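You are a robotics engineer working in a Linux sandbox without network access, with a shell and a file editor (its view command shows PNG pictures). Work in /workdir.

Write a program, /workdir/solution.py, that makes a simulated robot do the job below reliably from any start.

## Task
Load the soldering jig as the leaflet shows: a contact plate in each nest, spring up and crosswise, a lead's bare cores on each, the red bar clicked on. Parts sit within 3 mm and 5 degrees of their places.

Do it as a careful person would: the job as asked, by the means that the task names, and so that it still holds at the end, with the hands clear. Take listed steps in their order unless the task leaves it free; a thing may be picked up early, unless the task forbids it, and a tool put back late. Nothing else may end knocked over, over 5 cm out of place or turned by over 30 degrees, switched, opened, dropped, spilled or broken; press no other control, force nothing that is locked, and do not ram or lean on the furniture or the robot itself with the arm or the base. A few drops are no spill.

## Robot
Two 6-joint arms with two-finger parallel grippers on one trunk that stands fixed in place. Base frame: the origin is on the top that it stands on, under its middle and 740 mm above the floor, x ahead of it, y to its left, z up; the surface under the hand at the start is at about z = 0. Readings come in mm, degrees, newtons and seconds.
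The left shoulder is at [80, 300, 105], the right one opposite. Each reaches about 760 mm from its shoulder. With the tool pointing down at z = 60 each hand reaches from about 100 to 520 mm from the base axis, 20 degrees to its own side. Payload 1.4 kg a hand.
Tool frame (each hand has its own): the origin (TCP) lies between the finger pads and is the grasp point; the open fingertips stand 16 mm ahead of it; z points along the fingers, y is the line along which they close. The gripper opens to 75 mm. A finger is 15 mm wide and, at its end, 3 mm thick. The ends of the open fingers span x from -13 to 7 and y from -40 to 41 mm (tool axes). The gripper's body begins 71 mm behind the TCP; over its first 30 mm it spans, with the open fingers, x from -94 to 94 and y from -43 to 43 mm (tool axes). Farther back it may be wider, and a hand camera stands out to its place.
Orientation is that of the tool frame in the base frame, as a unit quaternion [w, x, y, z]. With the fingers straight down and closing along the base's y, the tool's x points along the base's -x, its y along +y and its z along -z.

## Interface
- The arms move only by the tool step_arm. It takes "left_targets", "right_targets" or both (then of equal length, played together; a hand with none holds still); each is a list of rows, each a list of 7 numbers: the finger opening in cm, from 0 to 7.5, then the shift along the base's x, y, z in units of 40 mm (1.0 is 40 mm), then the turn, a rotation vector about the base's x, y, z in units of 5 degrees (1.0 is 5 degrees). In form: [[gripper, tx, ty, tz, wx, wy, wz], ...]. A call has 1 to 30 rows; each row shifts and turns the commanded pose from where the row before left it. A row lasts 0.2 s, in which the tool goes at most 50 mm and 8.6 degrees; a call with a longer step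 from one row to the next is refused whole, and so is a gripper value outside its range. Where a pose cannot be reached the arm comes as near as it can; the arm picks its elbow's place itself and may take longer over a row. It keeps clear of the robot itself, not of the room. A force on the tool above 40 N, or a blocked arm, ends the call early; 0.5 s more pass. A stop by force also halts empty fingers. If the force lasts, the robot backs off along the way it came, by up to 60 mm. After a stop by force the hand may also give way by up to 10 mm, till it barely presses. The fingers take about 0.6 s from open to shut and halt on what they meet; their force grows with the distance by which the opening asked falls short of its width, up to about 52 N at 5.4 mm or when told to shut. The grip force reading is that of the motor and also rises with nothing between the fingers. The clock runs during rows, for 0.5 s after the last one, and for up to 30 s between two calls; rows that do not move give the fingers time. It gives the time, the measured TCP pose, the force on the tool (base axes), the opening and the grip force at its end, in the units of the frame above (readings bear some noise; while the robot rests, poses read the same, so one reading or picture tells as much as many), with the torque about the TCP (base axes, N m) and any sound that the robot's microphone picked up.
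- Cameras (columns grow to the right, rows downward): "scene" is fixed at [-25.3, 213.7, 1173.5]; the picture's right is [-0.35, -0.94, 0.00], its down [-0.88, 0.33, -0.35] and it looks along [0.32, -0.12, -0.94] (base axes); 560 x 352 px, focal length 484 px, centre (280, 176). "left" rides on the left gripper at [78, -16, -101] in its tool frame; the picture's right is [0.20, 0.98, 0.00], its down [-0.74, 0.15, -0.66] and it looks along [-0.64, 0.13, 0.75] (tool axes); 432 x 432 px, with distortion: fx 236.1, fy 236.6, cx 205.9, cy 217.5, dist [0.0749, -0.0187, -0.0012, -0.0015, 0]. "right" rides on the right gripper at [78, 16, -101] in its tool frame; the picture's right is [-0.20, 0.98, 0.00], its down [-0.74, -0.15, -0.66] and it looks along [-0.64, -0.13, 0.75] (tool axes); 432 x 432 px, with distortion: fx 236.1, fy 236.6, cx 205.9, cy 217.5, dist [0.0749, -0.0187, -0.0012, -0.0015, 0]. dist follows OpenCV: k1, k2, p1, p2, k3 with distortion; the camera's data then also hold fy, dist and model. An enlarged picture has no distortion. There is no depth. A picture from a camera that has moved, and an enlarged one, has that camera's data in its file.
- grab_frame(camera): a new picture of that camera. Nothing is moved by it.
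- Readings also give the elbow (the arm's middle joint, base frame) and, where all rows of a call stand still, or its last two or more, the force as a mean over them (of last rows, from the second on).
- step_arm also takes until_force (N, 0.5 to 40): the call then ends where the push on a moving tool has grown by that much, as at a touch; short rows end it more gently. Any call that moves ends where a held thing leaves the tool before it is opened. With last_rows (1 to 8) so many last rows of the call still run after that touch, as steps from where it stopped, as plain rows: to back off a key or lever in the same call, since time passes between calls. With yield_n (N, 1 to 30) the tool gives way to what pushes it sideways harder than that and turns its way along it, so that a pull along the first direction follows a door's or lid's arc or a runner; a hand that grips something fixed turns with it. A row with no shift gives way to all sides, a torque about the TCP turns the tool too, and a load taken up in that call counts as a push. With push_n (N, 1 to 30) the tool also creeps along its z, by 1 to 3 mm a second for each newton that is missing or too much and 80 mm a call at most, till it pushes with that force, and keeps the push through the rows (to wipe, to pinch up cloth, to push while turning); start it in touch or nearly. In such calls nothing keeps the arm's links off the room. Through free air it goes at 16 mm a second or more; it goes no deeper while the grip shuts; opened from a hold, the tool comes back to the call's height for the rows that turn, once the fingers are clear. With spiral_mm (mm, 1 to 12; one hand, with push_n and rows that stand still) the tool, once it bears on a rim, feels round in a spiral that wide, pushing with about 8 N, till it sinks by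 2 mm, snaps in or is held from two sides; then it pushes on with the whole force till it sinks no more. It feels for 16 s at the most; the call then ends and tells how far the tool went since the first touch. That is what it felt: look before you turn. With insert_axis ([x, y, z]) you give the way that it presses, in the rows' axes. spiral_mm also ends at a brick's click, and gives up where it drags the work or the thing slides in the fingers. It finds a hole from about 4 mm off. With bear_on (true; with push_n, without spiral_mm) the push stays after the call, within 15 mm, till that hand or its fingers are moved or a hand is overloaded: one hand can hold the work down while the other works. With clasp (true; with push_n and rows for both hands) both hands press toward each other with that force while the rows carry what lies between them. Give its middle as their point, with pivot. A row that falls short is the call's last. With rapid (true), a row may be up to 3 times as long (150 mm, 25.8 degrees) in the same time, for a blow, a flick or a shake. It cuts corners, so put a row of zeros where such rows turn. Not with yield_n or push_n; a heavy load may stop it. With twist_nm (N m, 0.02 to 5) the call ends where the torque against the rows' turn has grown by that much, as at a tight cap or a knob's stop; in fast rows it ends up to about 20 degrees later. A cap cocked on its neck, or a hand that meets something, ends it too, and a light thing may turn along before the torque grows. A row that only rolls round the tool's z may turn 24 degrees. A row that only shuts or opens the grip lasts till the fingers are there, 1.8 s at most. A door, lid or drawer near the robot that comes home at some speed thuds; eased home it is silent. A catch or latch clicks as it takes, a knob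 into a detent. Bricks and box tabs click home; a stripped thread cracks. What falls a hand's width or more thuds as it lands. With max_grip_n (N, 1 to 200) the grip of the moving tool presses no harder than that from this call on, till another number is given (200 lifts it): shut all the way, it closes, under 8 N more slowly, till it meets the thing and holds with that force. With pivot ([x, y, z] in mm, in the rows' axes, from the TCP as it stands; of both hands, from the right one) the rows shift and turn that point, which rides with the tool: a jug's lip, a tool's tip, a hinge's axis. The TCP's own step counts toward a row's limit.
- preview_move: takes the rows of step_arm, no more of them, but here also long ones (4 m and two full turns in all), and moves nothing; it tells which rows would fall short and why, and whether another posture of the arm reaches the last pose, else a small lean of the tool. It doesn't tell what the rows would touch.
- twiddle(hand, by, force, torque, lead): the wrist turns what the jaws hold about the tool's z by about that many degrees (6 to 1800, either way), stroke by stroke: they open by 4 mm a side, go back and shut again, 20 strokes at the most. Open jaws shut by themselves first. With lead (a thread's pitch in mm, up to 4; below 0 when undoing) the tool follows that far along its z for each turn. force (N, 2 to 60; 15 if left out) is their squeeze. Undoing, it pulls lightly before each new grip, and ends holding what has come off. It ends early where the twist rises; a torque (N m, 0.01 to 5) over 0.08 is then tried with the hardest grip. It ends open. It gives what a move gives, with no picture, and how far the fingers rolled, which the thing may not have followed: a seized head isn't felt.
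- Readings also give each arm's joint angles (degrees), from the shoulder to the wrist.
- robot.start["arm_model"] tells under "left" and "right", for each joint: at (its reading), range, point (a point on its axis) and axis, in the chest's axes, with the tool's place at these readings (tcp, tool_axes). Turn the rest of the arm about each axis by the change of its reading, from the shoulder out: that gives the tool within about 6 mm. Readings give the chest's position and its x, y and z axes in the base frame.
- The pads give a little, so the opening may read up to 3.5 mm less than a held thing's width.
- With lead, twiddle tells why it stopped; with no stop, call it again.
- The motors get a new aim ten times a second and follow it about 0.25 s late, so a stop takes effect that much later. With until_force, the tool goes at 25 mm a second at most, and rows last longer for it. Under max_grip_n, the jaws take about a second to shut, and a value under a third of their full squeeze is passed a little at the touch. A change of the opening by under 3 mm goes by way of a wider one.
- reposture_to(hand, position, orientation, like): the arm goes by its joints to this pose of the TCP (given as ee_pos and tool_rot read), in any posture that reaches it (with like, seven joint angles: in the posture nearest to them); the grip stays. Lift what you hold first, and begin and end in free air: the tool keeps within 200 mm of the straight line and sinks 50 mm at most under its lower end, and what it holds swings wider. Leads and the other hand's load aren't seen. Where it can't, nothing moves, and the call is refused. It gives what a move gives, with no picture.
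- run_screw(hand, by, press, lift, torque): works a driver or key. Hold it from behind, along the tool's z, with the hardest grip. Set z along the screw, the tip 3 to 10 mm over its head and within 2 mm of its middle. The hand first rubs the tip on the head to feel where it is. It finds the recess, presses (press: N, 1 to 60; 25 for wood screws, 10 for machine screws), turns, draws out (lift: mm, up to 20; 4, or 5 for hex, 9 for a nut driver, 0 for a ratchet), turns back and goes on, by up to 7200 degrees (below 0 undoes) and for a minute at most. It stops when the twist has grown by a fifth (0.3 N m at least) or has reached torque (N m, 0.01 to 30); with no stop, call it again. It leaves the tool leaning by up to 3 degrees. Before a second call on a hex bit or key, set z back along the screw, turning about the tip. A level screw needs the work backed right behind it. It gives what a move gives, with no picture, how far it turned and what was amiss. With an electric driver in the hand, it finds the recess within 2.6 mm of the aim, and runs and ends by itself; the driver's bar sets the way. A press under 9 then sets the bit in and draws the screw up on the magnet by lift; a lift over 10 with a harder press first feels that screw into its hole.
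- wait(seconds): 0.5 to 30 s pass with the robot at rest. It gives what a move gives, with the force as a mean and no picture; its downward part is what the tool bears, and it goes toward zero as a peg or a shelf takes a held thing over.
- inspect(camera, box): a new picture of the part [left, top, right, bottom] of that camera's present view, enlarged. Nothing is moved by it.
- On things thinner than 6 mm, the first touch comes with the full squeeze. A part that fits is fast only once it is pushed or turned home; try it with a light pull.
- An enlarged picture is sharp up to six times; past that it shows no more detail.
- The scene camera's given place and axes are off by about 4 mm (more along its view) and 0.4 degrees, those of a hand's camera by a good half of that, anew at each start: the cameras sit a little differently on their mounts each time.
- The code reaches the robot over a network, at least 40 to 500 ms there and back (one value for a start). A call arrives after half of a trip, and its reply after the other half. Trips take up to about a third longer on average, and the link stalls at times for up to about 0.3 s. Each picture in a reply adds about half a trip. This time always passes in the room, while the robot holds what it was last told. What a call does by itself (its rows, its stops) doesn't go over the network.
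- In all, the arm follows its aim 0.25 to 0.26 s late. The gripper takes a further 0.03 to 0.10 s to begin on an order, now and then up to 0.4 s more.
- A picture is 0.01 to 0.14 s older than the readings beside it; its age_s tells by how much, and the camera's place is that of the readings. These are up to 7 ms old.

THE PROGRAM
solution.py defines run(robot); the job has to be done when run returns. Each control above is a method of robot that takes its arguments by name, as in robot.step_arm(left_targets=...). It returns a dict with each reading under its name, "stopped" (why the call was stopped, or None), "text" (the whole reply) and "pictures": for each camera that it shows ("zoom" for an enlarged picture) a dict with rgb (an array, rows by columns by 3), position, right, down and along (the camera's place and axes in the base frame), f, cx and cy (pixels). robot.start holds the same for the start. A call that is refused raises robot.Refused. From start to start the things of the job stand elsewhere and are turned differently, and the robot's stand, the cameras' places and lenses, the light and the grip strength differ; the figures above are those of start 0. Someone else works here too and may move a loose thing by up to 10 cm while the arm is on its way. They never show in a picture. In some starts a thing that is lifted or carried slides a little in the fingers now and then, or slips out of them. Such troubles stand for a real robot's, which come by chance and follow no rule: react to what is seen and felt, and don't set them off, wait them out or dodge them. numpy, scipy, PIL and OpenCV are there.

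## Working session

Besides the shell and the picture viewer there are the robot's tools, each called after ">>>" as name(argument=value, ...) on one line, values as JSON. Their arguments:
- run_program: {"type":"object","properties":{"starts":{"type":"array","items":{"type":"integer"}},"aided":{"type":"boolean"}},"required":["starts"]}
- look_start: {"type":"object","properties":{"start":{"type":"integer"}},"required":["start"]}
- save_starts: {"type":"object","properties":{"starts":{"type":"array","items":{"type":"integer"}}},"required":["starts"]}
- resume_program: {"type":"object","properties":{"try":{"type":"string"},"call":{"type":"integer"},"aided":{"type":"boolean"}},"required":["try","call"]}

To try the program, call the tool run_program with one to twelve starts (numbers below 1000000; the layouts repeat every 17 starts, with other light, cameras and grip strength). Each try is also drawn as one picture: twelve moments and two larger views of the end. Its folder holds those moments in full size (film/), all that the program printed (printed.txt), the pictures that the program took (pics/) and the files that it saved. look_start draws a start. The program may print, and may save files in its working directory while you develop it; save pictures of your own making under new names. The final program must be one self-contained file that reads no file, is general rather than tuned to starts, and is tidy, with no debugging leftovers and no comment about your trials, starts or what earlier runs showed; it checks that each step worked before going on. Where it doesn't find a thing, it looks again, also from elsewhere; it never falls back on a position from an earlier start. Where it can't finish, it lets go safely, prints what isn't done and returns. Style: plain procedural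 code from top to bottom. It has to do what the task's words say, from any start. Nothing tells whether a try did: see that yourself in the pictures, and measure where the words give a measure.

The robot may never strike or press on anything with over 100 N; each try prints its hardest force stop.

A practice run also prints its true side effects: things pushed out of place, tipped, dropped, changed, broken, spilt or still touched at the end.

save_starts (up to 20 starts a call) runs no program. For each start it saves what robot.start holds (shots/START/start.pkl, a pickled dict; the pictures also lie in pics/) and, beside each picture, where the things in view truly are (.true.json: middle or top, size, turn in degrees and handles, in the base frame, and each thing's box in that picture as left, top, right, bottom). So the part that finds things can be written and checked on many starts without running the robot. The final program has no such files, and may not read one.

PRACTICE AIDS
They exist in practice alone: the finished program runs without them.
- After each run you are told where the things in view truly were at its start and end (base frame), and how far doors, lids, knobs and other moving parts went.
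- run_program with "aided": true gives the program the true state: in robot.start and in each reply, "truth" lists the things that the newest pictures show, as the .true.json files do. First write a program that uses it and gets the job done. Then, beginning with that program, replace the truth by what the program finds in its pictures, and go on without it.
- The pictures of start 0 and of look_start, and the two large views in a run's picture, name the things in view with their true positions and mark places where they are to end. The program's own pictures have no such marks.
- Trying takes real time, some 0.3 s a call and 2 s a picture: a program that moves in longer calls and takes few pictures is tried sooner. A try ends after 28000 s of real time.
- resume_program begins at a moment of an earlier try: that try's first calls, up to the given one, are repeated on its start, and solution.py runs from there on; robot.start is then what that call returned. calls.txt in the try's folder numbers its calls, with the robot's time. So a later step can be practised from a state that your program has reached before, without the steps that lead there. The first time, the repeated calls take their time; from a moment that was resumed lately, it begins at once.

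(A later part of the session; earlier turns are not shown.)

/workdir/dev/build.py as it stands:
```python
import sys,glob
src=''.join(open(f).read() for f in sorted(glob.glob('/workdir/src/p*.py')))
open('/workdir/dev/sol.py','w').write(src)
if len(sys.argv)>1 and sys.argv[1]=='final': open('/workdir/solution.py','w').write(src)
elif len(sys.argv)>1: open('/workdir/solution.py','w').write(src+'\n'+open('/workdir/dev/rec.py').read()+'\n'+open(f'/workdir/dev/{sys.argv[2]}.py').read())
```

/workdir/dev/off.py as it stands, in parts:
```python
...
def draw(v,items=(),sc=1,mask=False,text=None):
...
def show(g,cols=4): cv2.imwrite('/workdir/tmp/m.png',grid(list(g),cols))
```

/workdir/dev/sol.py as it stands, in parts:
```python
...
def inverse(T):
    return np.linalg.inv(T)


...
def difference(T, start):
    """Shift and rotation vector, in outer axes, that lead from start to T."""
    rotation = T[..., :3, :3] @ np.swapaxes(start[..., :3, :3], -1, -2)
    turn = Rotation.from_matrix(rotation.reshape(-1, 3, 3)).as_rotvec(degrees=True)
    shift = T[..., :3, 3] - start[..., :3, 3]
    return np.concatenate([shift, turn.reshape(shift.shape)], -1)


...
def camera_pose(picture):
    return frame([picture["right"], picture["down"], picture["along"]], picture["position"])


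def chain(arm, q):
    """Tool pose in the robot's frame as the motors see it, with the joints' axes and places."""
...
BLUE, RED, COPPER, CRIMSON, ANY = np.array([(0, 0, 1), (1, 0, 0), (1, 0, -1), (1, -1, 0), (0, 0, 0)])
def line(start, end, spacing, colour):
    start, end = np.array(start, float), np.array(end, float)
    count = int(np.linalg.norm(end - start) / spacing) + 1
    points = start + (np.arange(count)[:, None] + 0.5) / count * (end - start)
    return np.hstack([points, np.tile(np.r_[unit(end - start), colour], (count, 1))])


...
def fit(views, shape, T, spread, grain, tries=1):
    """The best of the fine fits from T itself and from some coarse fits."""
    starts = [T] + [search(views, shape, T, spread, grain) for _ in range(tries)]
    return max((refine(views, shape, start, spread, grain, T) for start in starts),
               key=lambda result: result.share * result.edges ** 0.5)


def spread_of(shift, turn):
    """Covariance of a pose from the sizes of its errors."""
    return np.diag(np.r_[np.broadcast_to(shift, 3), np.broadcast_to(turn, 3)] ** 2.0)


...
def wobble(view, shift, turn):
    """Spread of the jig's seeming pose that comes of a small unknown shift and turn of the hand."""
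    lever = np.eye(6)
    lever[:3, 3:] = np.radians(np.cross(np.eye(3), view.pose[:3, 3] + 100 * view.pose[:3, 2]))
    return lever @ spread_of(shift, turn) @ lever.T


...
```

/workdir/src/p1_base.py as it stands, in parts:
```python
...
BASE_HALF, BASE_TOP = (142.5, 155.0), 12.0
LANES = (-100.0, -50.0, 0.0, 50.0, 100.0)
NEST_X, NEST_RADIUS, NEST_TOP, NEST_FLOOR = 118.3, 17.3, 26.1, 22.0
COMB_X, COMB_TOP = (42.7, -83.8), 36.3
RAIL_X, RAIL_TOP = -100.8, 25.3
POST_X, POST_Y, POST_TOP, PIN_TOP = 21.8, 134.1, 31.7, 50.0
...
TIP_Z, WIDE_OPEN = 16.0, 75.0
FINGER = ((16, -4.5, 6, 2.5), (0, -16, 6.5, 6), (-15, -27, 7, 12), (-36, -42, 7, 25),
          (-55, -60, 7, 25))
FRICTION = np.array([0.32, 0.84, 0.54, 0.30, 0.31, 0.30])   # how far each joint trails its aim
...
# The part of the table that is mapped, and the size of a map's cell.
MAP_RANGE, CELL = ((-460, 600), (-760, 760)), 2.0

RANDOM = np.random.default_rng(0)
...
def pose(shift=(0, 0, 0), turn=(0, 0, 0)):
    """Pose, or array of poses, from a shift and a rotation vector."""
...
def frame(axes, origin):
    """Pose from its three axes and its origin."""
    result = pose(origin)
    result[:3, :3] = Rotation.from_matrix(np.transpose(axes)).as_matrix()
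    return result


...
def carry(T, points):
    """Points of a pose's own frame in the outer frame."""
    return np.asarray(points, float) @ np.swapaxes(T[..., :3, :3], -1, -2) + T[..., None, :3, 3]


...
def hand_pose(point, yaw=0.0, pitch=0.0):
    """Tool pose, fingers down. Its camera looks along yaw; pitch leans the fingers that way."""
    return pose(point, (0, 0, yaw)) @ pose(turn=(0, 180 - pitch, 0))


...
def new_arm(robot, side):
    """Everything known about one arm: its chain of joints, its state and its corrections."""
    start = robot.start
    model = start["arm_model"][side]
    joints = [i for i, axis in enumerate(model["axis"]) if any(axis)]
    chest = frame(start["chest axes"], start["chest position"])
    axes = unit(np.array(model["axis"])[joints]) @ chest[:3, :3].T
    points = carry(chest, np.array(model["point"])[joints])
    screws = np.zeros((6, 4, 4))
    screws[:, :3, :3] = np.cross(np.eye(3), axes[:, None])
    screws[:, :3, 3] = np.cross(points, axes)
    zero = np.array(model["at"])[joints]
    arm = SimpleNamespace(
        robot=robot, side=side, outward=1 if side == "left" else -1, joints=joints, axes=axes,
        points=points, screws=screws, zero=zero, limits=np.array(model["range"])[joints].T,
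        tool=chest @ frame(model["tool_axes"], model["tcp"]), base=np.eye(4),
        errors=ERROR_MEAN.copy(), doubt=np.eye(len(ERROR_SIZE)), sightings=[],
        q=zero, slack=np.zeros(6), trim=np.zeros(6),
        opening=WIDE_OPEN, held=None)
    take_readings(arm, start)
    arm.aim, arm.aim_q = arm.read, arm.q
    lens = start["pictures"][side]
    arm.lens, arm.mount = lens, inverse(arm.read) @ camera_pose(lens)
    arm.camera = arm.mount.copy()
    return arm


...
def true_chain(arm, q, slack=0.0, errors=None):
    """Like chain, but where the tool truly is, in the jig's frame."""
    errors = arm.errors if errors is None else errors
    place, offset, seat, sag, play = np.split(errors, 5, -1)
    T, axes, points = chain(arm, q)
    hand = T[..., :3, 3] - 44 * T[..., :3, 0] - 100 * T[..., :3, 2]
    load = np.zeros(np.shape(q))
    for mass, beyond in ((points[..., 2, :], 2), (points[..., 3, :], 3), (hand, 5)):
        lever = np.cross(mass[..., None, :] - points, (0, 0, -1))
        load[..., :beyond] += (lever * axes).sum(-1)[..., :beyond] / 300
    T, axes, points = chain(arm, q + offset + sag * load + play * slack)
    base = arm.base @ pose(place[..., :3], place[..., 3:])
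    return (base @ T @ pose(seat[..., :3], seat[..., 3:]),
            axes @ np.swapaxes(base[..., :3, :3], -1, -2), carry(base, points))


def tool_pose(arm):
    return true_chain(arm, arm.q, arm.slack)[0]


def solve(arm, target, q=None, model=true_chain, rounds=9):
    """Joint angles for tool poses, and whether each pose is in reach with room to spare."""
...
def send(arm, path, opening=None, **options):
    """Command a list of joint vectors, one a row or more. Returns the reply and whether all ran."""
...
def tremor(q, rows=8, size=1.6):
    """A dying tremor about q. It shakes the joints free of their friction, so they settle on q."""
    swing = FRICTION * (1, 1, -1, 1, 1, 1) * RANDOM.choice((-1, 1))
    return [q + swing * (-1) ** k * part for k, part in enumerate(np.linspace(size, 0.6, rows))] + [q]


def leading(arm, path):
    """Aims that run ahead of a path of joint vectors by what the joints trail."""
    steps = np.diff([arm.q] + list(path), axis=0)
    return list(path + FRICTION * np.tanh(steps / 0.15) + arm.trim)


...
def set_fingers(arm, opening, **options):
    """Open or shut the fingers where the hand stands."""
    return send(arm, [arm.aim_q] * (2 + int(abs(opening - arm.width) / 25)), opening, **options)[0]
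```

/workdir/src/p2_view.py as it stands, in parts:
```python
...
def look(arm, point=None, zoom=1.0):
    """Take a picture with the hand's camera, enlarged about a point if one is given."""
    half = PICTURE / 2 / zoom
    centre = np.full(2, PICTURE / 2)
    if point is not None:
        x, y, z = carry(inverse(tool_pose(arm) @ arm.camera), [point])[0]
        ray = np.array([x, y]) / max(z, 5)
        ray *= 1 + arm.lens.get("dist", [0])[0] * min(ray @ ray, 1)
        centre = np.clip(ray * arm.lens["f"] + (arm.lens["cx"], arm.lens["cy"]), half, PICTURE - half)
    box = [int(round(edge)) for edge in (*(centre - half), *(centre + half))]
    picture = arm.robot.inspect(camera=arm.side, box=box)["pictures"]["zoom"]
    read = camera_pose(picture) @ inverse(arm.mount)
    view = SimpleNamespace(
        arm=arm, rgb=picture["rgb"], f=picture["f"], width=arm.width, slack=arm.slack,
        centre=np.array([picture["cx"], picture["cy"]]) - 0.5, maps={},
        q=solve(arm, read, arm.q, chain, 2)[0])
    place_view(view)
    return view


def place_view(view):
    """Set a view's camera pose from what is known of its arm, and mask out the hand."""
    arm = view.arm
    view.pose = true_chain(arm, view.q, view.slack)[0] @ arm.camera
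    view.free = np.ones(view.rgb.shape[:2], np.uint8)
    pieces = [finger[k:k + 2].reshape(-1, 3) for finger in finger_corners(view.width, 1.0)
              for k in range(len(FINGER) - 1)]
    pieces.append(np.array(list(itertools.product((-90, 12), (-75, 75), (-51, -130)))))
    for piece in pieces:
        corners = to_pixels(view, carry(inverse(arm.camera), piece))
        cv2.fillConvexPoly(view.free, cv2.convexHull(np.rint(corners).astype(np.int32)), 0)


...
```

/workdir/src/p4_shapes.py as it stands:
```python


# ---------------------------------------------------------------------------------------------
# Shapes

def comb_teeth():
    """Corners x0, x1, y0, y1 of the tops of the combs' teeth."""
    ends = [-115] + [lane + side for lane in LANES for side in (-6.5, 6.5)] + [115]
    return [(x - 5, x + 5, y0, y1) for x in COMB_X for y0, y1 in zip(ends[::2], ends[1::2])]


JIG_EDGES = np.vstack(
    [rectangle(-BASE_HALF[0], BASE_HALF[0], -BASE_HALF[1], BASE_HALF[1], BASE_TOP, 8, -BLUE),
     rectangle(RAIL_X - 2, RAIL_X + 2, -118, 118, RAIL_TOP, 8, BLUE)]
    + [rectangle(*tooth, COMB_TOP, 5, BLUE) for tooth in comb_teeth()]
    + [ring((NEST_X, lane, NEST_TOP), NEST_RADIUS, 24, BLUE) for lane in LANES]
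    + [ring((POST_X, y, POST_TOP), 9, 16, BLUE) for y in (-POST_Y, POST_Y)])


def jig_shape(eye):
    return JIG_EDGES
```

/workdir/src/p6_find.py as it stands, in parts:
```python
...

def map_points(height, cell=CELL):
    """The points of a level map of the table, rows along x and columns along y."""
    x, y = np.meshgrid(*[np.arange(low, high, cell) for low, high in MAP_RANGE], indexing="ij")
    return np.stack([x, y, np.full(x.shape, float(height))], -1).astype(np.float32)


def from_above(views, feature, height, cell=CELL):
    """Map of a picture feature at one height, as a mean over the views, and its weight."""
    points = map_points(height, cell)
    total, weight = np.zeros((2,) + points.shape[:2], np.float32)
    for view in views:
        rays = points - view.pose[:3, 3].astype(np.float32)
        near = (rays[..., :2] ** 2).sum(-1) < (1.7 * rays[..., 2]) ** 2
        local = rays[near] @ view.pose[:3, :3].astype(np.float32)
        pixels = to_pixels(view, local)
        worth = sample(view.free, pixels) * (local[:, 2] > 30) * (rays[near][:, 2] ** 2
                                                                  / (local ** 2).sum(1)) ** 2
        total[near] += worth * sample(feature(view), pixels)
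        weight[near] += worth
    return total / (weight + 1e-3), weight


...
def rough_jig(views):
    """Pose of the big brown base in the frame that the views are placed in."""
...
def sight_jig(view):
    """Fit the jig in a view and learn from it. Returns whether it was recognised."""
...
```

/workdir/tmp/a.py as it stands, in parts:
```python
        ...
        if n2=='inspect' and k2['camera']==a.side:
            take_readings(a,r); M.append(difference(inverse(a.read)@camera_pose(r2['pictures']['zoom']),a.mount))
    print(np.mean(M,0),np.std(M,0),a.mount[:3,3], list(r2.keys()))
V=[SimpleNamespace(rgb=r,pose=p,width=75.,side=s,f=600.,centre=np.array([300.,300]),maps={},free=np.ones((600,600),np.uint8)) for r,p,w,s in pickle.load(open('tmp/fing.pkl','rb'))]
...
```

View /workdir/tmp/m.png

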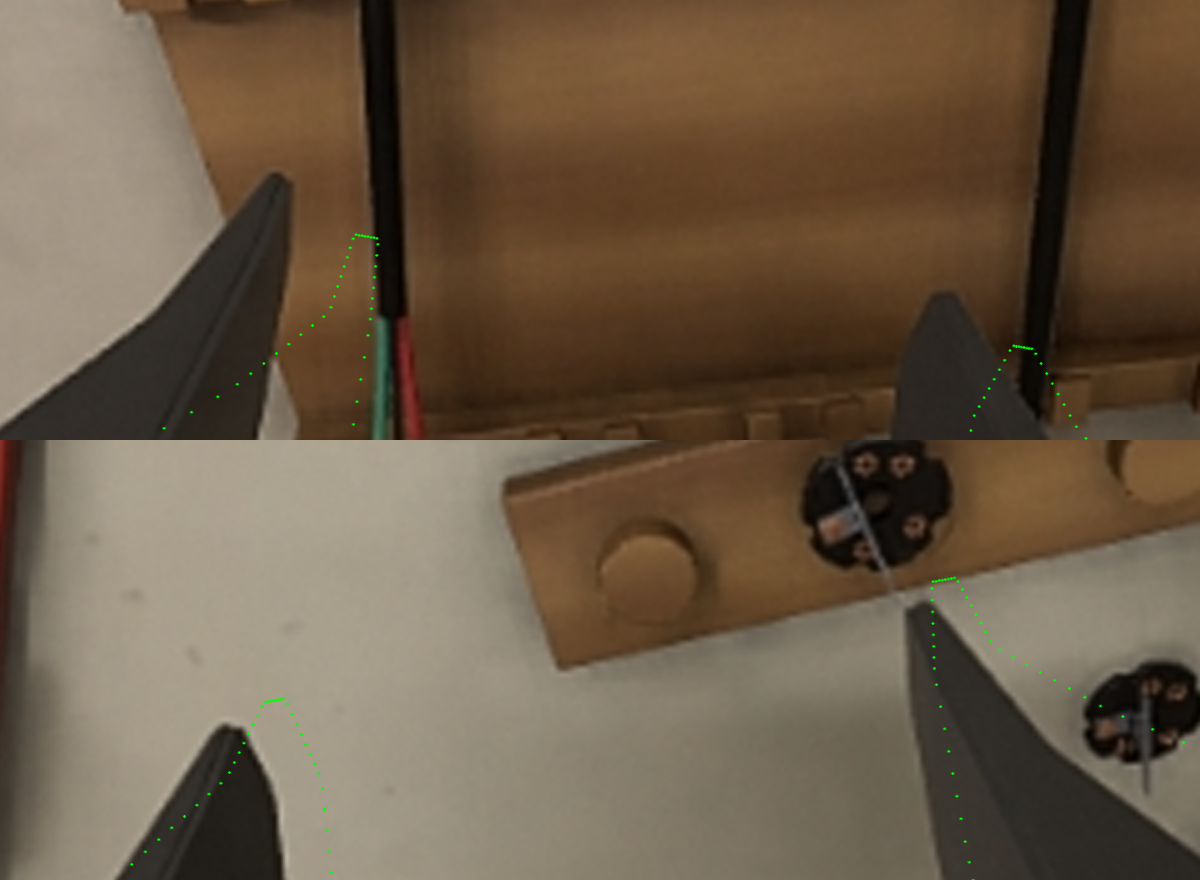

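```bash
cd /workdir && sed -i 's/RED\*sg/-RED*sg/' tmp/a.py && python3 - <<'E'
s=open('/workdir/tmp/a.py').read()
s=s.replace("    M=[]\n","    M=[];A=[];B=[]\n").replace("a.mount))\n","a.mount)); F=chain(a,np.array(r[a.side+'_joint angles'])[a.joints])[0]; A.append(difference(a.read,F)); B.append(difference(camera_pose(r2['pictures']['zoom'])@inverse(a.mount),F))\n")
s=s.replace("    print(np.mean(M,0),np.std(M,0),a.mount[:3,3], list(r2.keys()))","    print('read-fk',np.mean(A,0),np.std(A,0),'cam-fk',np.mean(B,0),np.std(B,0))")
open('/workdir/tmp/a.py','w').write(s)
E
python3 tmp/a.py
```

```text
read-fk [ 0.01  0.    0.1   0.    0.   -0.01] [0.18 0.19 0.26 0.06 0.07 0.05] cam-fk [ 0.13  0.5  -0.09 -0.04 -0.02  0.05] [0.59 0.73 0.25 0.03 0.07 0.1 ]
read-fk [0.   0.11 0.15 0.01 0.01 0.  ] [0.21 0.18 0.28 0.08 0.06 0.06] cam-fk [-0.28  0.15  0.08  0.06 -0.01  0.09] [0.73 0.59 0.59 0.06 0.1  0.1 ]
[  6.26   7.1    8.72   7.13   2.9    4.47   6.55  18.54  -3.93 -17.76 -27.6  -42.2 ] 0.6303212576862968 0.38
[  5.9    7.52   8.57  10.76   2.68   4.15   6.13  12.66  -4.79 -18.51 -28.17 -42.3 ] 0.40159690585707875 0.55
[  5.91   7.72   8.76  10.35   2.62   3.98   5.96  13.11  -4.83 -18.53 -28.18 -42.28] 0.36640990595504663 0.62
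[  5.89   7.75   8.8   10.29   2.6    3.96   5.91  13.19  -4.83 -18.48 -28.15 -42.31] 0.35966305946565774 0.63
[-0.1  -0.21 -1.43 -0.59 -0.02 -0.  ] [1.69 1.27 2.14 0.14 0.11 0.15]
[ 0.34 -0.04 -1.65  0.69  0.02  0.18] [1.93 1.16 2.76 0.19 0.12 0.12]
```

View /workdir/tmp/m.png

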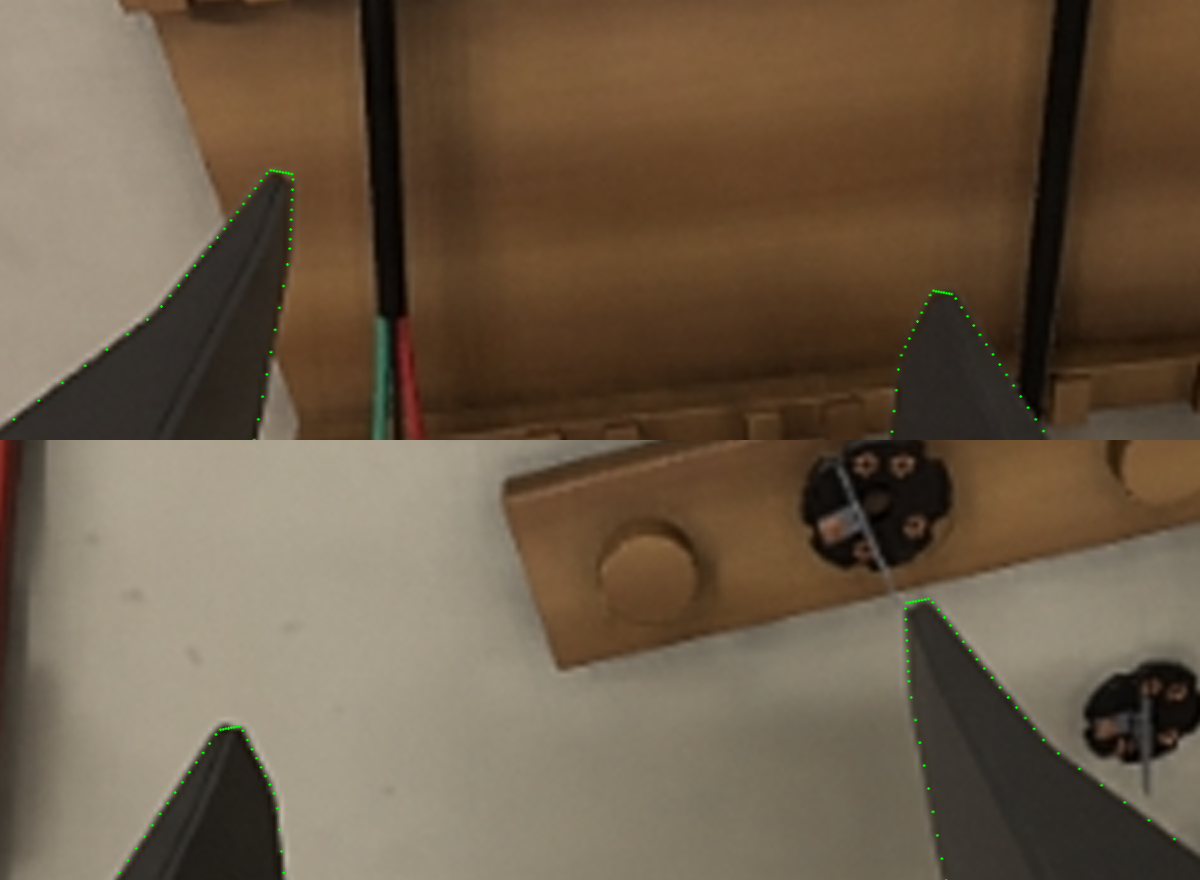

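```bash
cd /workdir && python3 - <<'E'
p='/workdir/src/p1_base.py'; s=open(p).read()
s=s.replace("""FINGER = ((16, -4.5, 6, 2.5), (0, -16, 6.5, 6), (-15, -27, 7, 12), (-36, -42, 7, 25),
          (-55, -60, 7, 25))""","""FINGER = np.array([(16, -4.8, 5.9, 2.6), (0, -18.5, 7.7, 4), (-15, -28, 8.8, 6),
                   (-36, -42, 10.3, 13.2), (-62, -60, 12, 24)])
TUCKED = np.array([0.0, -3, 105, 70, 90, 0])                 # joints with the hand drawn in""")
s=s.replace("MAP_RANGE, CELL = ((-460, 600), (-760, 760)), 2.0","MAP_RANGE, CELL = ((-440, 400), (-760, 760)), 2.0")
s=s.replace("base=np.eye(4),\n","base=pose((-350, 0, 0)),\n        fix=np.eye(4), ")
s=s.replace("fix=np.eye(4),         errors","fix=np.eye(4), errors")
s=s.replace("base = arm.base @ pose(place","base = arm.fix @ arm.base @ pose(place")
s=s.replace("arm.lens, arm.mount = lens, inverse(arm.read) @ camera_pose(lens)\n    arm.camera = arm.mount.copy()","arm.lens, arm.camera = lens, inverse(arm.read) @ camera_pose(lens)")
open(p,'w').write(s)
p='/workdir/src/p2_view.py'; s=open(p).read()
s=s.replace("    read = camera_pose(picture) @ inverse(arm.mount)\n","").replace("maps={},\n        q=solve(arm, read, arm.q, chain, 2)[0])","maps={}, q=arm.q)")
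s=s.replace("(-90, 12), (-75, 75), (-51, -130)","(-90, 4), (-70, 70), (-63, -130)")
open(p,'w').write(s)
E
cat >> src/p4_shapes.py <<'E'


def fingertip_shape(eye):
    """Outline of the ends of the wide open fingers, in the tool frame."""
    edges = []
    for side in (-1, 1):
        corners = ([(front, thick, z) for z, _, front, thick in FINGER[2::-1]]
                   + [(FINGER[0, 2], 0, TIP_Z)] + [(back, 0, z) for z, back, _, _ in FINGER[:3]])
        corners = (np.array(corners) + (0, WIDE_OPEN / 2 + 0.4, 0)) * (1, side, 1)
        edges += [line(a, b, np.linalg.norm(b - a) / 7.5, -side * RED)
                  for a, b in zip(corners, corners[1:])]
    return np.vstack(edges)
E
cat > src/p5_move.py <<'E'


# ---------------------------------------------------------------------------------------------
# Keeping clear

BODY = np.array([(x, y, z) for y in (-50, -25, 0, 25, 50) for z in (-71, -101)
                 for x in np.linspace(-94, 8, 6)]
                + [(x, y, z) for y in (-37, -12, 12, 37)
                   for x, z in ((94, -87), (62, -115), (110, -105), (35, -120))])


def map_points(height, cell=CELL):
    """The points of a level map of the table, rows along x and columns along y."""
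    x, y = np.meshgrid(*[np.arange(low, high, cell) for low, high in MAP_RANGE], indexing="ij")
    return np.stack([x, y, np.full(x.shape, float(height))], -1).astype(np.float32)


def map_cells(points):
    """Row and column of the map's cells under some points."""
    return tuple(np.clip(np.rint((points[..., k] - low) / CELL), 0, (high - low) / CELL - 1).astype(int)
                 for k, (low, high) in enumerate(MAP_RANGE))


def widened(heights, margin):
    size = 2 * int(round(margin / CELL)) + 1
    return cv2.dilate(heights, cv2.getStructuringElement(cv2.MORPH_ELLIPSE, (size, size)))


def fixed_heights(arms):
    """Height map of the jig and of what must be left alone: leaflet, stock, walls and robot."""
    x, y, heights = map_points(0).transpose(2, 0, 1)
    parts = [((abs(x) < BASE_HALF[0]) & (abs(y) < BASE_HALF[1]), BASE_TOP),
             ((abs(x - RAIL_X) < 3) & (abs(y) < 119), RAIL_TOP),
             (np.hypot(x - POST_X, abs(y) - POST_Y) < 10, POST_TOP),
             (np.hypot(x - POST_X, abs(y) - POST_Y) < 4, PIN_TOP),
             ((x > 160) & (abs(y) < 215), np.minimum(10 + 2 * (x - 160), 275)),
             (x > 215, 90), ((x > 345) | (y > 685), 2000)]
    parts += [((abs(x - comb) < 6) & (abs(y) < 119), COMB_TOP) for comb in COMB_X]
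    parts += [(np.hypot(x - NEST_X, y - lane) < NEST_RADIUS, NEST_TOP) for lane in LANES]
    for point, radius, top in [((20, 0, 0), 55, 2000)] + [(arm.points[0], 60, 130) for arm in arms]:
        place = carry(arms[0].base, [point])[0]
        parts.append((np.hypot(x - place[0], y - place[1]) < radius, top))
    for inside, top in parts:
        heights = np.maximum(heights, inside * top)
    return heights.astype(np.float32)


def loose_heights(job, without=None):
    """Height map of the boards and of the parts that lie about."""
    heights = np.zeros_like(job.fixed)
    for thing in job.things:
        if thing is not without:
            points = carry(thing.pose, thing.kind.points)
            np.maximum.at(heights, map_cells(points), points[:, 2])
    return np.maximum(widened(heights, 3), job.boards)


def obstacles(job, without=None):
    """The height maps against which the fingers, the hand's body and the arm are checked."""
    loose = loose_heights(job, without)
    everything = np.maximum(job.fixed, loose)
    return SimpleNamespace(fixed=job.fixed, loose=loose, everything=everything,
                           near=widened(everything, 12), far=job.far)


def finger_points(opening):
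    levels = np.array([16, 12, 8, 4, 0, -7, -15, -25, -36, -48, -60])
    back, front, thick = [np.interp(-levels, -FINGER[:, 0], column) for column in FINGER.T[1:]]
    return np.array([(x, side * (opening / 2 + y), z) for z, x0, x1, t in zip(levels, back, front, thick)
                     for x in np.linspace(x0, x1, 4) for y in (0, t) for side in (-1, 1)])


def height_over(heights, points):
    """The least height of the points, along their last axis, over a height map."""
    return (points[..., 2] - heights[map_cells(points)]).min(-1)


def body_clearance(arm, q, room):
    """Tool poses for joint angles, and the room left under the hand's body and the wrist."""
    T, _, joints = true_chain(arm, q)
    wrist = np.concatenate([joints[..., 3:5, :], carry(T, [(-44, 0, -130)])], -2)
    return T, np.minimum(height_over(room.near, carry(T, BODY)), height_over(room.far, wrist) - 40)


def clearance(arm, q, room):
    """The room left under the whole hand and what it holds."""
    T, gap = body_clearance(arm, q, room)
    points = finger_points(arm.opening)[::3]
    if arm.held:
        points = np.vstack([points, carry(arm.grip, arm.held.kind.hull)])
    return np.minimum(gap, height_over(room.near, carry(T, points)))


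def travel(job, arm, goal, settle=False):
    """Go to joint angles by the lowest of several arched routes that stays clear."""
    room = obstacles(job, arm.held)
    arches = [(0, 0), (0, 4), (0, 8), (0.25, 6), (0, 14), (0.5, 10), (0.3, 20), (1, 8), (1, 22)]
    routes = np.array([[arm.q] + [q + (TUCKED - q) * (0, fold, fold, fold, fold, 0) - (0, lift, 0, 0, 0, 0)
                                  for q in (arm.q, goal)] + [goal] for fold, lift in arches])
    dense = np.concatenate([np.linspace(routes[:, k], routes[:, k + 1], count, axis=1)
                            for k, count in enumerate((8, 30, 8))], 1)
    gaps, places = clearance(arm, dense, room), true_chain(arm, dense)[0][..., :3, 3]
    wanted = np.minimum.reduce([np.full(gaps.shape, 25.0)] + [
        gaps[:, [end]] + 0.25 * np.linalg.norm(places - places[:, [end]], axis=-1) for end in (0, -1)])
    best = np.argmax(np.minimum((gaps - wanted).min(1), -2))
    route = list(routes[best, 1:]) if best else [goal]
    arm.fix, arm.trim = np.eye(4), np.array([0, -0.2, 0, 0, 0, 0])
    return send(arm, leading(arm, route) + (tremor(goal + arm.trim) if settle else [goal]))[1]


def park(job, arm):
    """Draw the hand in and turn the arm outward, clear of the work."""
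    outward = 50 * arm.outward * np.sign(arm.axes[0, 2])
    goal = TUCKED + (outward, 0, 0, 0, 0, 0)
    if np.abs(arm.q - goal).max() > 5:
        travel(job, arm, goal)


def take_turn(job, arm):
    """Make way for one arm: only one is over the work at a time."""
    for other in job.arms:
        if other is not arm:
            park(job, other)
E
python3 - <<'E'
p='/workdir/src/p6_find.py'; s=open(p).read()
i=s.index("def map_points"); j=s.index("def from_above"); s=s[:i]+s[j:]
s+='''

def edges_in_sight(arm, T):
    """How many of the jig's edges the camera would show clear of the fingers, from tool poses."""
    x, y, z = np.moveaxis(carry(inverse(T @ arm.camera), JIG_EDGES[:, :3]), -1, 0)
    return ((abs(x) < 0.8 * z) & (y > -0.8 * z) & (y < 0.25 * z) & (z < 420)
            & ((y < -0.2 * z) | (abs(x) > 0.25 * z))).sum(-1)


def swing_pose(arm, bearing, radius, height, pitch=0.0, turn=0.0):
    """Tool pose by its bearing (outward of straight ahead) and distance from the shoulder."""
    angle = np.radians(bearing * arm.outward)
    point = arm.points[0] * (1, 1, 0) + (radius * np.cos(angle), radius * np.sin(angle), height)
    return arm.base @ hand_pose(point, bearing * arm.outward + turn, pitch)


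def find_fingertips(arm, view):
    """Correct the camera's place on the hand by where it shows the open fingers."""
    seen = SimpleNamespace(**{**vars(view), "pose": arm.camera, "free": np.ones_like(view.free)})
    result = fit([seen], fingertip_shape, np.eye(4), spread_of((2, 2, 2.5), 0.15), 0.3, tries=4)
    if result.share > 0.5:
        arm.camera = inverse(result.pose) @ arm.camera
    return result.share > 0.5


def first_look(job):
    """Look round with both hands drawn in, and find the fingertips and, roughly, the jig."""
    views = []
    for arm in job.arms:
        tips_found = False
        for bearing in (0, -30, -58, 25, 55):
            if not tips_found or bearing in (-58, 25):
                send(arm, [solve(arm, swing_pose(arm, 0 if not views else bearing, 225, 135))[0]])
            tips_found = tips_found or find_fingertips(arm, look(arm, carry(tool_pose(arm), [(0, 0, 8)])[0], 2.2))
'''
s=s[:s.index("def first_look")]
s+='''def first_look(job):
    """Look round with the hands drawn in. Finds the fingertips and, roughly, the jig."""
    for arm in job.arms:
        for bearing in (0, 25, 45):
            send(arm, [solve(arm, swing_pose(arm, bearing, 225, 135))[0]], WIDE_OPEN)
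            if find_fingertips(arm, look(arm, carry(tool_pose(arm), [(0, 0, 5)])[0], 2.2)):
                break
    for pitch, radius, height in ((0, 225, 135), (20, 300, 160)):
        for arm in job.arms:
            for bearing in (-58, -20, 18, 55):
                send(arm, [solve(arm, swing_pose(arm, bearing, radius, height, pitch))[0]], 0)
                job.views.append(look(arm))
        score, jig = rough_jig(job.views)
        if score > 0.05:
            for arm in job.arms:
                arm.base = inverse(jig) @ arm.base
            return True
    return False


def calibrate(job, arm):
    """Look at the jig from varied postures till the arm's errors are known."""
    take_turn(job, arm)
    count = 1500
    points = RANDOM.uniform((-230, -300, 95), (90, 300, 150), (count, 3))
    poses = (pose(points, np.outer(RANDOM.uniform(-150, 150, count), (0, 0, 1)))
             @ pose(turn=np.outer(180 - RANDOM.uniform(-25, 30, count), (0, 1, 0)))
             @ pose(turn=np.outer(RANDOM.uniform(-15, 15, count), (1, 0, 0))))
    q, usable = solve(arm, poses)
    shown = edges_in_sight(arm, poses) * usable * (clearance(arm, q, obstacles(job)) > 45)
    options, used = q[np.argsort(-shown)[:max(12, min(120, (shown > 190).sum()))]], []
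    goal = options[0]
    while len(arm.sightings) < 7 and len(used) < 14:
        travel(job, arm, goal)
        view = look(arm)
        job.views.append(view)
        sight_jig(view)
        used.append(goal)
        apart = np.linalg.norm((options[:, None] - used) * (1, 1, 1, 1, 1, 0.4), axis=-1).min(1)
        goal = options[apart.argmax()]
    for view in job.views:
        place_view(view)
    return len(arm.sightings) >= 4


def survey(job, offset=0.0):
    """Photograph the table within reach of both arms; offset varies the viewpoints."""
    views = []
    for arm in job.arms:
        take_turn(job, arm)
        set_fingers(arm, 0)
        room = obstacles(job)
        for radius, height, pitch, bearings in ((215, 135, 0, (60, 20, -20, -58)),
                                                (345, 125, 0, (-66, -40, -14, 12, 38, 64)),
                                                (440, 125, 20, (46, 20, -6, -30, -54))):
            for bearing in bearings:
                q, usable = solve(arm, swing_pose(arm, bearing + offset * 12, radius + abs(offset) * 15,
                                                  height, pitch, offset * 25))
                if usable and clearance(arm, q, room) > 25 and travel(job, arm, q):
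                    views.append(look(arm))
    return views


def new_job(robot):
    arms = [new_arm(robot, side) for side in ("left", "right")]
    return SimpleNamespace(arms=arms, things=[], views=[])


def set_up(job):
    """Find the jig and correct both arms by it. Returns whether that worked."""
    if not first_look(job):
        return False
    job.fixed = fixed_heights(job.arms)
    job.far, job.boards = widened(job.fixed, 46), np.zeros_like(job.fixed)
    return all([calibrate(job, arm) for arm in job.arms])
'''
open(p,'w').write(s)
E
cat > dev/rec.py <<'E'
import pickle, time, traceback
np.set_printoptions(precision=2, suppress=True, linewidth=170)
class Rec:
    def __init__(s, robot):
        s._r=robot; s.start=robot.start; s.Refused=robot.Refused; s.log=[]; s.truth={}; s.note(robot.start); s.t=0; s.views=[]
    def note(s,r):
        for t in r.get('truth') or []: s.truth[(t['name'],tuple(t['centre']))]=t
        s.last_truth=r.get('truth') or getattr(s,'last_truth',None)
    def __getattr__(s,n):
        def f(**k):
            r=getattr(s._r,n)(**k); s.log.append((n,k,r)); s.note(r); s.t=r.get('t',s.t); s.reply=r
            if n=='step_arm':
                odd=[k for k in r if 'leant' in k or 'out of reach' in k or 'thud' in k or 'sound' in k or 'click' in k]
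                if r['stopped'] or odd: print('   !',len(s.log),s.t,r['stopped'],[(k,r[k]) for k in odd])
            return r
        return f
    def save(s,job=None,**extra):
        if job:
            for a in job.arms: a.robot=None
            for v in s.views+job.views+[v for a in job.arms for v,_ in a.sightings]: v.maps={}
            extra['job']=job; extra['views']=s.views
            for t in job.things: t.kind=t.kind.name
        pickle.dump(dict(start=s.start,log=s.log,truth=list(s.truth.values()),**extra),open('rec.pkl','wb'))
_look=look
def look(arm,*a,**k):
    v=_look(arm,*a,**k); v.call=len(arm.robot.log); v.t=arm.robot.t; v.truth=arm.robot.reply.get('truth'); v.given=camera_pose(arm.robot.reply['pictures']['zoom']); arm.robot.views.append(v); return v
E
cat > dev/t_survey.py <<'E'
def run(robot):
    robot=Rec(robot); job=new_job(robot); extra={}
    try:
        c0=[a.camera.copy() for a in job.arms]
        print('set up',set_up(job),robot.t,[len(a.sightings) for a in job.arms],[difference(a.camera,c)[:3] for a,c in zip(job.arms,c0)])
        extra['survey']=survey(job); print('survey',robot.t,len(extra['survey']))
        a=job.arms[0]; B=a.base@pose(a.errors[:3],a.errors[3:6]); close=[]
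        for t in list(robot.truth.values()):
            if t['name'] not in('stripped lead','clamp bar','riveted contact plate'): continue
            c=carry(B,[t['centre']])[0]; yaw=t['yaw']+(90 if 'lead' in t['name'] else 0); u=np.array([np.cos(np.radians(yaw)),np.sin(np.radians(yaw)),0])
            arm=job.arms[0 if t['centre'][1]>0 else 1]; take_turn(job,arm); room=obstacles(job); n=0
            for dy,pitch in((0,0),(180,0),(90,0),(-90,0),(0,20),(180,20),(90,20),(-90,20),(45,25),(-45,25),(135,25),(-135,25)):
                p=c-u*30*('lead' in t['name'])
                q,ok=solve(arm,hand_pose(p,yaw+dy,pitch)@pose((0,0,-70)))
                if not ok or clearance(arm,q,room)<15: continue
                travel(job,arm,q); vs=[]
                if 'plate' in t['name']: vs.append(look(arm,c,4))
                else:
                    vs.append(look(arm))
                    if len(close)<8 or 'bar' in t['name']:
                        for s in ((-90,90) if 'lead' in t['name'] else (0,130,-130)): vs.append(look(arm,c+u*s,3))
                close.append((t,vs)); n+=1
                if n==2: break
        extra['close']=close; print('done',robot.t)
    except Exception: print(traceback.format_exc())
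    robot.save(job,**extra)
E
python3 dev/build.py dev t_survey; python3 -c "import solution"
```

```text
(no output)
```

>>> run_program(starts=[0,9], aided=true)

```text
start 0: the program ran to its end; ended at 299 s after 186 calls; force stops 0; side effects: none; picture: runs/014_start0/film.png
truly, at the start (base frame, mm): riveted contact plate middle [368.0, 89.0, 19.0], turned -10.0 degrees; stripped lead middle [287.0, 460.0, 5.0], turned -38.0 degrees; riveted contact plate middle [503.0, -192.0, 7.0], turned 92.0 degrees; stripped lead middle [411.0, 379.0, 21.0], turned -74.0 degrees; riveted contact plate middle [229.0, -300.0, 7.0], turned 1.0 degrees; stripped lead middle [256.0, 30.0, 17.0], turned 177.0 degrees; riveted contact plate middle [386.0, -70.0, 19.0], turned 169.0 degrees; stripped lead middle [443.0, 43.0, 17.0], turned 2.0 degrees; riveted contact plate middle [427.0, -247.0, 25.0], turned 104.0 degrees; stripped lead middle [371.0, 254.0, 20.0], turned -84.0 degrees; clamp bar middle [438.0, -452.0, 14.0], turned -36.0 degrees; lead rack middle [423.0, 334.0, 11.0], turned -74.0 degrees; plate board middle [433.0, -242.0, 9.0], turned -90.0 degrees; plate board middle [320.0, -265.0, 9.0], turned -90.0 degrees; half-used wire spool middle [660.0, -400.0, 14.0], turned 110.0 degrees; taped grommet carton middle [650.0, 500.0, 43.0], turned -94.0 degrees
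truly, at the end (base frame, mm): riveted contact plate middle [368.0, 89.0, 19.0], turned -10.0 degrees; stripped lead middle [287.0, 460.0, 5.0], turned -38.0 degrees; riveted contact plate middle [503.0, -192.0, 7.0], turned 92.0 degrees; stripped lead middle [411.0, 379.0, 21.0], turned -74.0 degrees; riveted contact plate middle [229.0, -300.0, 7.0], turned 1.0 degrees; stripped lead middle [256.0, 30.0, 17.0], turned 177.0 degrees; riveted contact plate middle [386.0, -70.0, 19.0], turned 169.0 degrees; stripped lead middle [443.0, 43.0, 17.0], turned 2.0 degrees; riveted contact plate middle [427.0, -247.0, 25.0], turned 104.0 degrees; stripped lead middle [371.0, 254.0, 20.0], turned -84.0 degrees; clamp bar middle [438.0, -452.0, 14.0], turned -36.0 degrees; shut rosin tin middle [630.0, -510.0, 11.0], turned -65.0 degrees; half-used wire spool middle [660.0, -400.0, 14.0], turned 110.0 degrees; plate board middle [433.0, -242.0, 9.0], turned -90.0 degrees; plate board middle [320.0, -265.0, 9.0], turned -90.0 degrees; lead rack middle [423.0, 334.0, 11.0], turned -74.0 degrees
set up True 107.8 [7, 7] [array([ 3.49, -2.77, -1.21]), array([-1.72,  2.54,  3.17])]
survey 173.9 28
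done 298.5

start 9: the program ran to its end; ended at 281 s after 181 calls; force stops 0; side effects: none; picture: runs/014_start9/film.png
truly, at the start (base frame, mm): riveted contact plate middle [402.0, -123.0, 7.0], turned -145.0 degrees; stripped lead middle [357.0, 632.0, 21.0], turned -93.0 degrees; riveted contact plate middle [366.0, 261.0, 19.0], turned 147.0 degrees; stripped lead middle [355.0, 585.0, 21.0], turned -93.0 degrees; riveted contact plate middle [395.0, -30.0, 7.0], turned -92.0 degrees; stripped lead middle [287.0, 765.0, 5.0], turned 49.0 degrees; riveted contact plate middle [463.0, 198.0, 19.0], turned 57.0 degrees; stripped lead middle [350.0, 491.0, 21.0], turned -93.0 degrees; stripped lead middle [278.0, 391.0, 16.0], turned 120.0 degrees; clamp bar middle [179.0, -227.0, 14.0], turned -88.0 degrees; leaflet middle [637.0, 275.0, 133.0], turned -91.0 degrees; shut rosin tin middle [630.0, -260.0, 11.0], turned -65.0 degrees; lead rack middle [352.0, 538.0, 11.0], turned -93.0 degrees; plate board middle [424.0, -1.0, 9.0], turned -74.0 degrees; plate board middle [320.0, -15.0, 9.0], turned -90.0 degrees; half-used wire spool middle [660.0, -150.0, 14.0], turned 110.0 degrees
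truly, at the end (base frame, mm): riveted contact plate middle [402.0, -123.0, 7.0], turned -145.0 degrees; stripped lead middle [357.0, 632.0, 21.0], turned -93.0 degrees; riveted contact plate middle [366.0, 261.0, 19.0], turned 147.0 degrees; stripped lead middle [355.0, 585.0, 21.0], turned -93.0 degrees; stripped lead middle [287.0, 765.0, 5.0], turned 49.0 degrees; riveted contact plate middle [463.0, 198.0, 19.0], turned 57.0 degrees; stripped lead middle [350.0, 491.0, 21.0], turned -93.0 degrees; riveted contact plate middle [503.0, 2.0, 7.0], turned 173.0 degrees; stripped lead middle [278.0, 391.0, 16.0], turned 120.0 degrees; clamp bar middle [179.0, -227.0, 14.0], turned -88.0 degrees; plate board middle [424.0, -1.0, 9.0], turned -74.0 degrees; plate board middle [320.0, -15.0, 9.0], turned -90.0 degrees; half-used wire spool middle [660.0, -150.0, 14.0], turned 110.0 degrees; leaflet middle [637.0, 275.0, 133.0], turned -91.0 degrees; shut rosin tin middle [630.0, -260.0, 11.0], turned -65.0 degrees
set up True 111.6 [7, 5] [array([ 2.66,  1.19, -3.41]), array([ 1.9 , -1.21, -2.8 ])]
survey 174.5 24
done 281.1
```

```bash
cd /workdir
cat >> dev/off.py <<'E'
def load(run):
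    d=pickle.load(open(f'/workdir/runs/{run}/rec.pkl','rb'))
    for t in d['job'].things: t.kind=getattr(sol,t.kind.upper())
    return d
def base_of(job,k=0):
    a=job.arms[k]; return a.base@pose(a.errors[:3],a.errors[3:6])
E
cat > tmp/a.py <<'E'
import sys; sys.path.insert(0,'/workdir/dev')
from off import *
g=[]
for run in('014_start0','014_start9'):
    d=load(run); job=d['job']
    for a in job.arms:
        R=np.array([difference(v.pose@inverse(a.camera),true_chain(a,v.q,v.slack)[0]) for v,_ in a.sightings])
        print(run,a.side,'rms',np.sqrt((R**2).mean(0)),'jig',difference(inverse(base_of(job,a.side=='right')),np.eye(4)),'sag',a.errors[19:23],'play',a.errors[24:])
        E=[];n=[]
        for v in d['views']:
            if v.arm is a and v.f<300 and v.t>112:
                place_view(v); r=fit([v],jig_shape,np.eye(4),wobble(v,2,.4),.4)
                if r.edges>150 and r.share>.45: E.append(difference(inverse(r.pose)@v.pose@inverse(a.camera),v.pose@inverse(a.camera)))
        if E: print('   test',len(E),np.sqrt(np.mean(np.square(E),0)))
    for t,vs in d['close']:
        if len(vs)>1 and (len(g)<8 or 'bar' in t['name']): g+=[draw(v,sc=.9) for v in (vs[1:] if 'lead' in t['name'] else vs)]
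show(g[:16])
E
python3 tmp/a.py
```

```text
014_start0 left rms [0.19 0.98 0.53 0.19 0.12 0.1 ] jig [363.84   2.04   4.79  -0.15   0.25  -0.21] sag [0.06 0.03 0.2  0.1 ] play [ 0.07  0.02  0.    0.04 -0.02  0.06]
   test 11 [0.94 1.45 0.7  0.25 0.23 0.13]
014_start0 right rms [0.4  0.17 0.38 0.05 0.07 0.07] jig [378.63   3.06  -3.39   0.34   0.75   0.02] sag [0.11 0.2  0.16 0.  ] play [ 0.09 -0.01 -0.01  0.02  0.11  0.02]
   test 6 [0.54 0.49 0.63 0.18 0.16 0.15]
014_start9 left rms [0.39 1.68 1.69 0.15 0.27 0.04] jig [351.87 246.58   2.89   0.15   0.12  -0.54] sag [0.15 0.33 0.43 0.13] play [ 0.17  0.   -0.02  0.06  0.08  0.04]
   test 9 [1.64 1.14 0.63 0.23 0.22 0.07]
014_start9 right rms [0.22 0.24 0.21 0.06 0.06 0.1 ] jig [390.67 246.6   -1.7    0.32   0.52  -0.36] sag [-0.03  0.31  0.23 -0.  ] play [ 0.11  0.   -0.01  0.08  0.05  0.11]
   test 1 [0.21 0.44 0.18 0.04 0.08 0.21]
```

View /workdir/tmp/m.png

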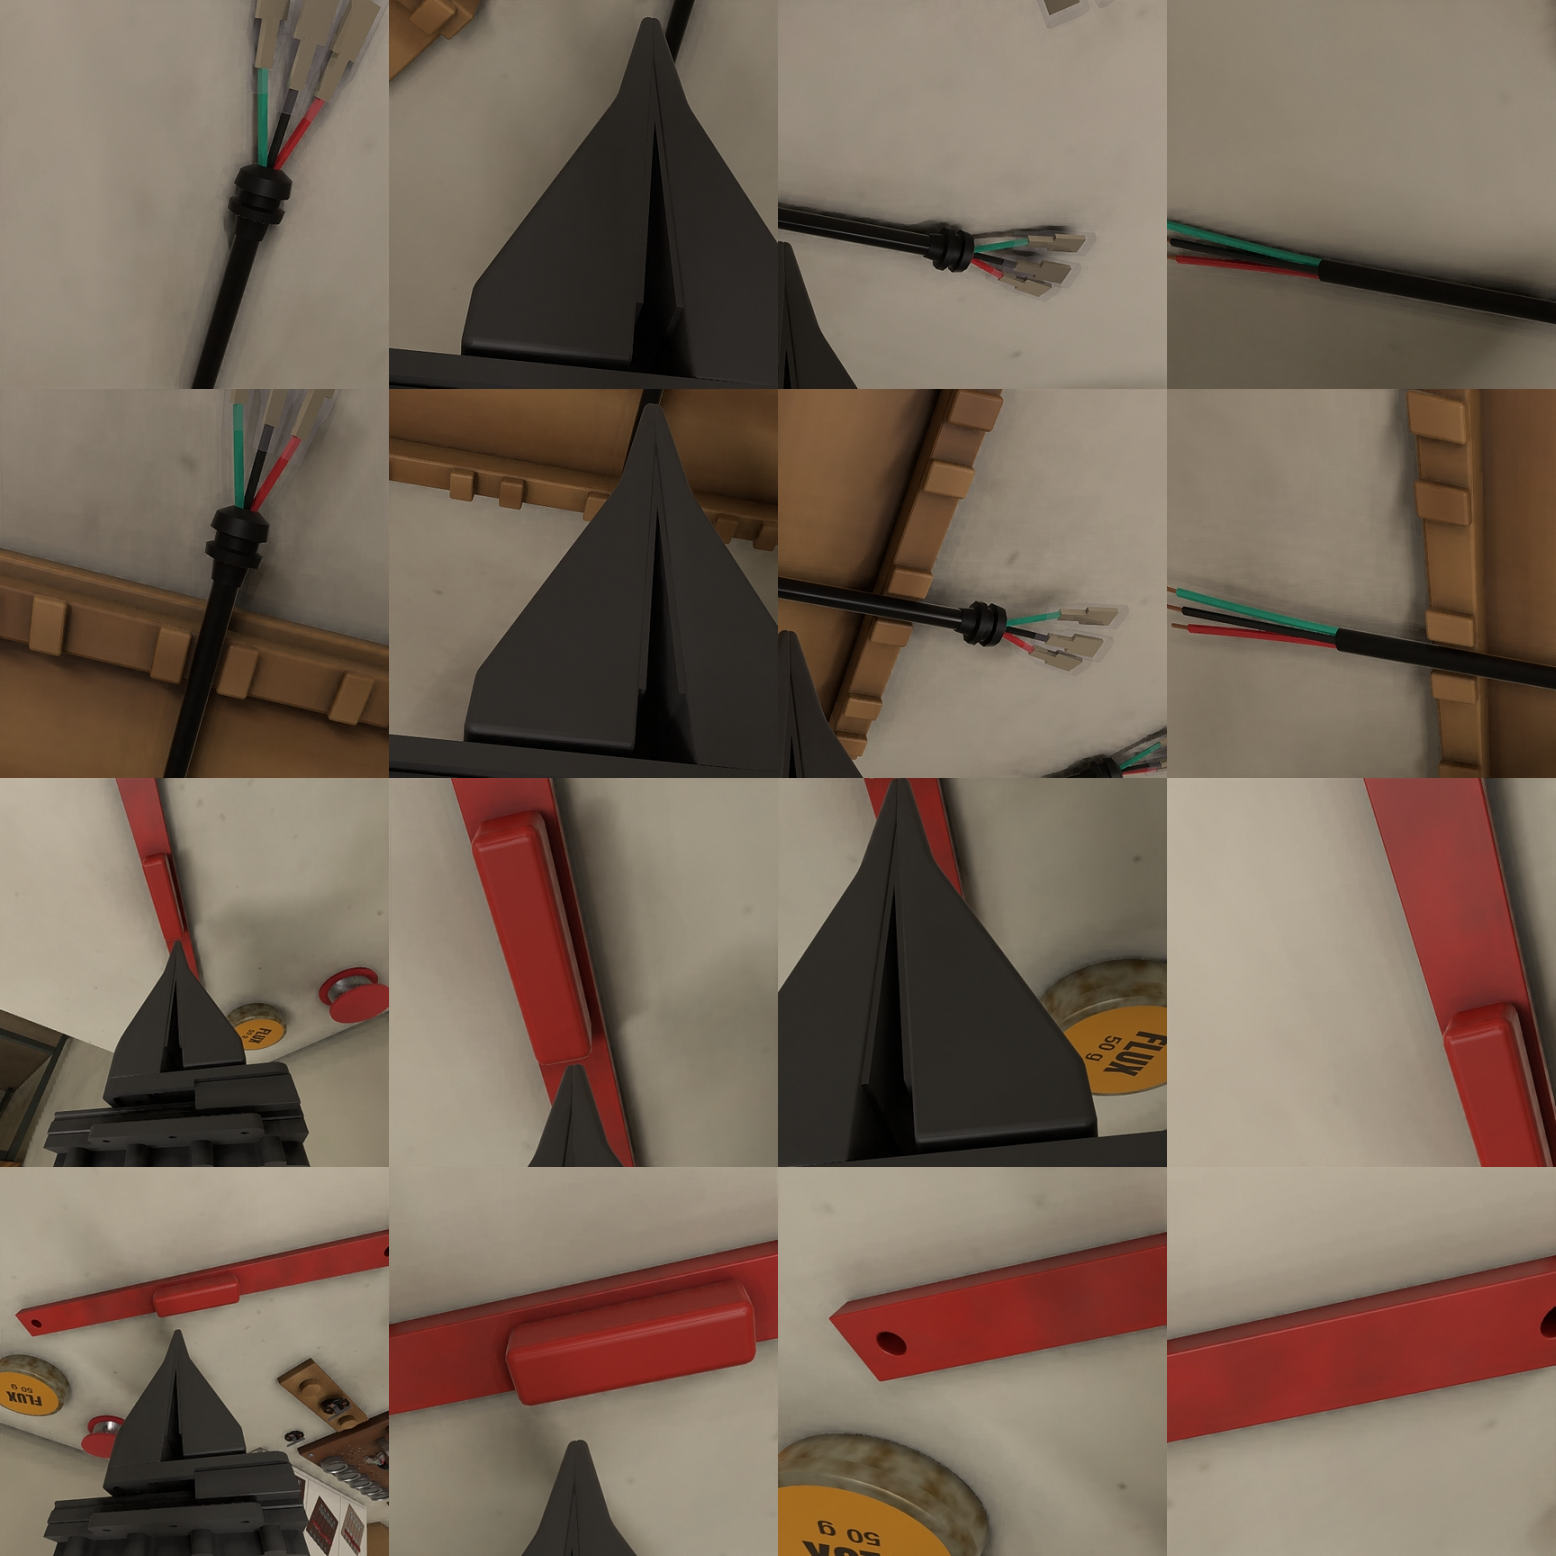

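```bash
cd /workdir && cat > dev/t_cal.py <<'E'
def run(robot):
    robot=Rec(robot); job=new_job(robot); extra={}
    try:
        print('set up',set_up(job),robot.t); data=[]
        for arm in job.arms:
            take_turn(job,arm); count=4000
            points = RANDOM.uniform((-260, -330, 70), (110, 330, 190), (count, 3))
            poses = (pose(points, np.outer(RANDOM.uniform(-170, 170, count), (0, 0, 1))) @ pose(turn=np.outer(180 - RANDOM.uniform(-30, 35, count), (0, 1, 0))) @ pose(turn=np.outer(RANDOM.uniform(-20, 20, count), (1, 0, 0))))
            q,ok=solve(arm,poses); ok&=(edges_in_sight(arm,poses)>170)&(clearance(arm,q,obstacles(job))>28); q=q[ok][:40]
            for k,g in enumerate(q):
                travel(job,arm,g,k%2==0); data.append((look(arm),k%2==0))
                if k%4==0:
                    for j in RANDOM.choice(6,1):
                        for sg in(1,-1):
                            send(arm,[g+sg*2.5*np.eye(6)[j]]); data.append((look(arm),2))
        extra['data']=data
    except Exception: print(traceback.format_exc())
    robot.save(job,**extra)
E
python3 dev/build.py dev t_cal
```

```text
(no output)
```

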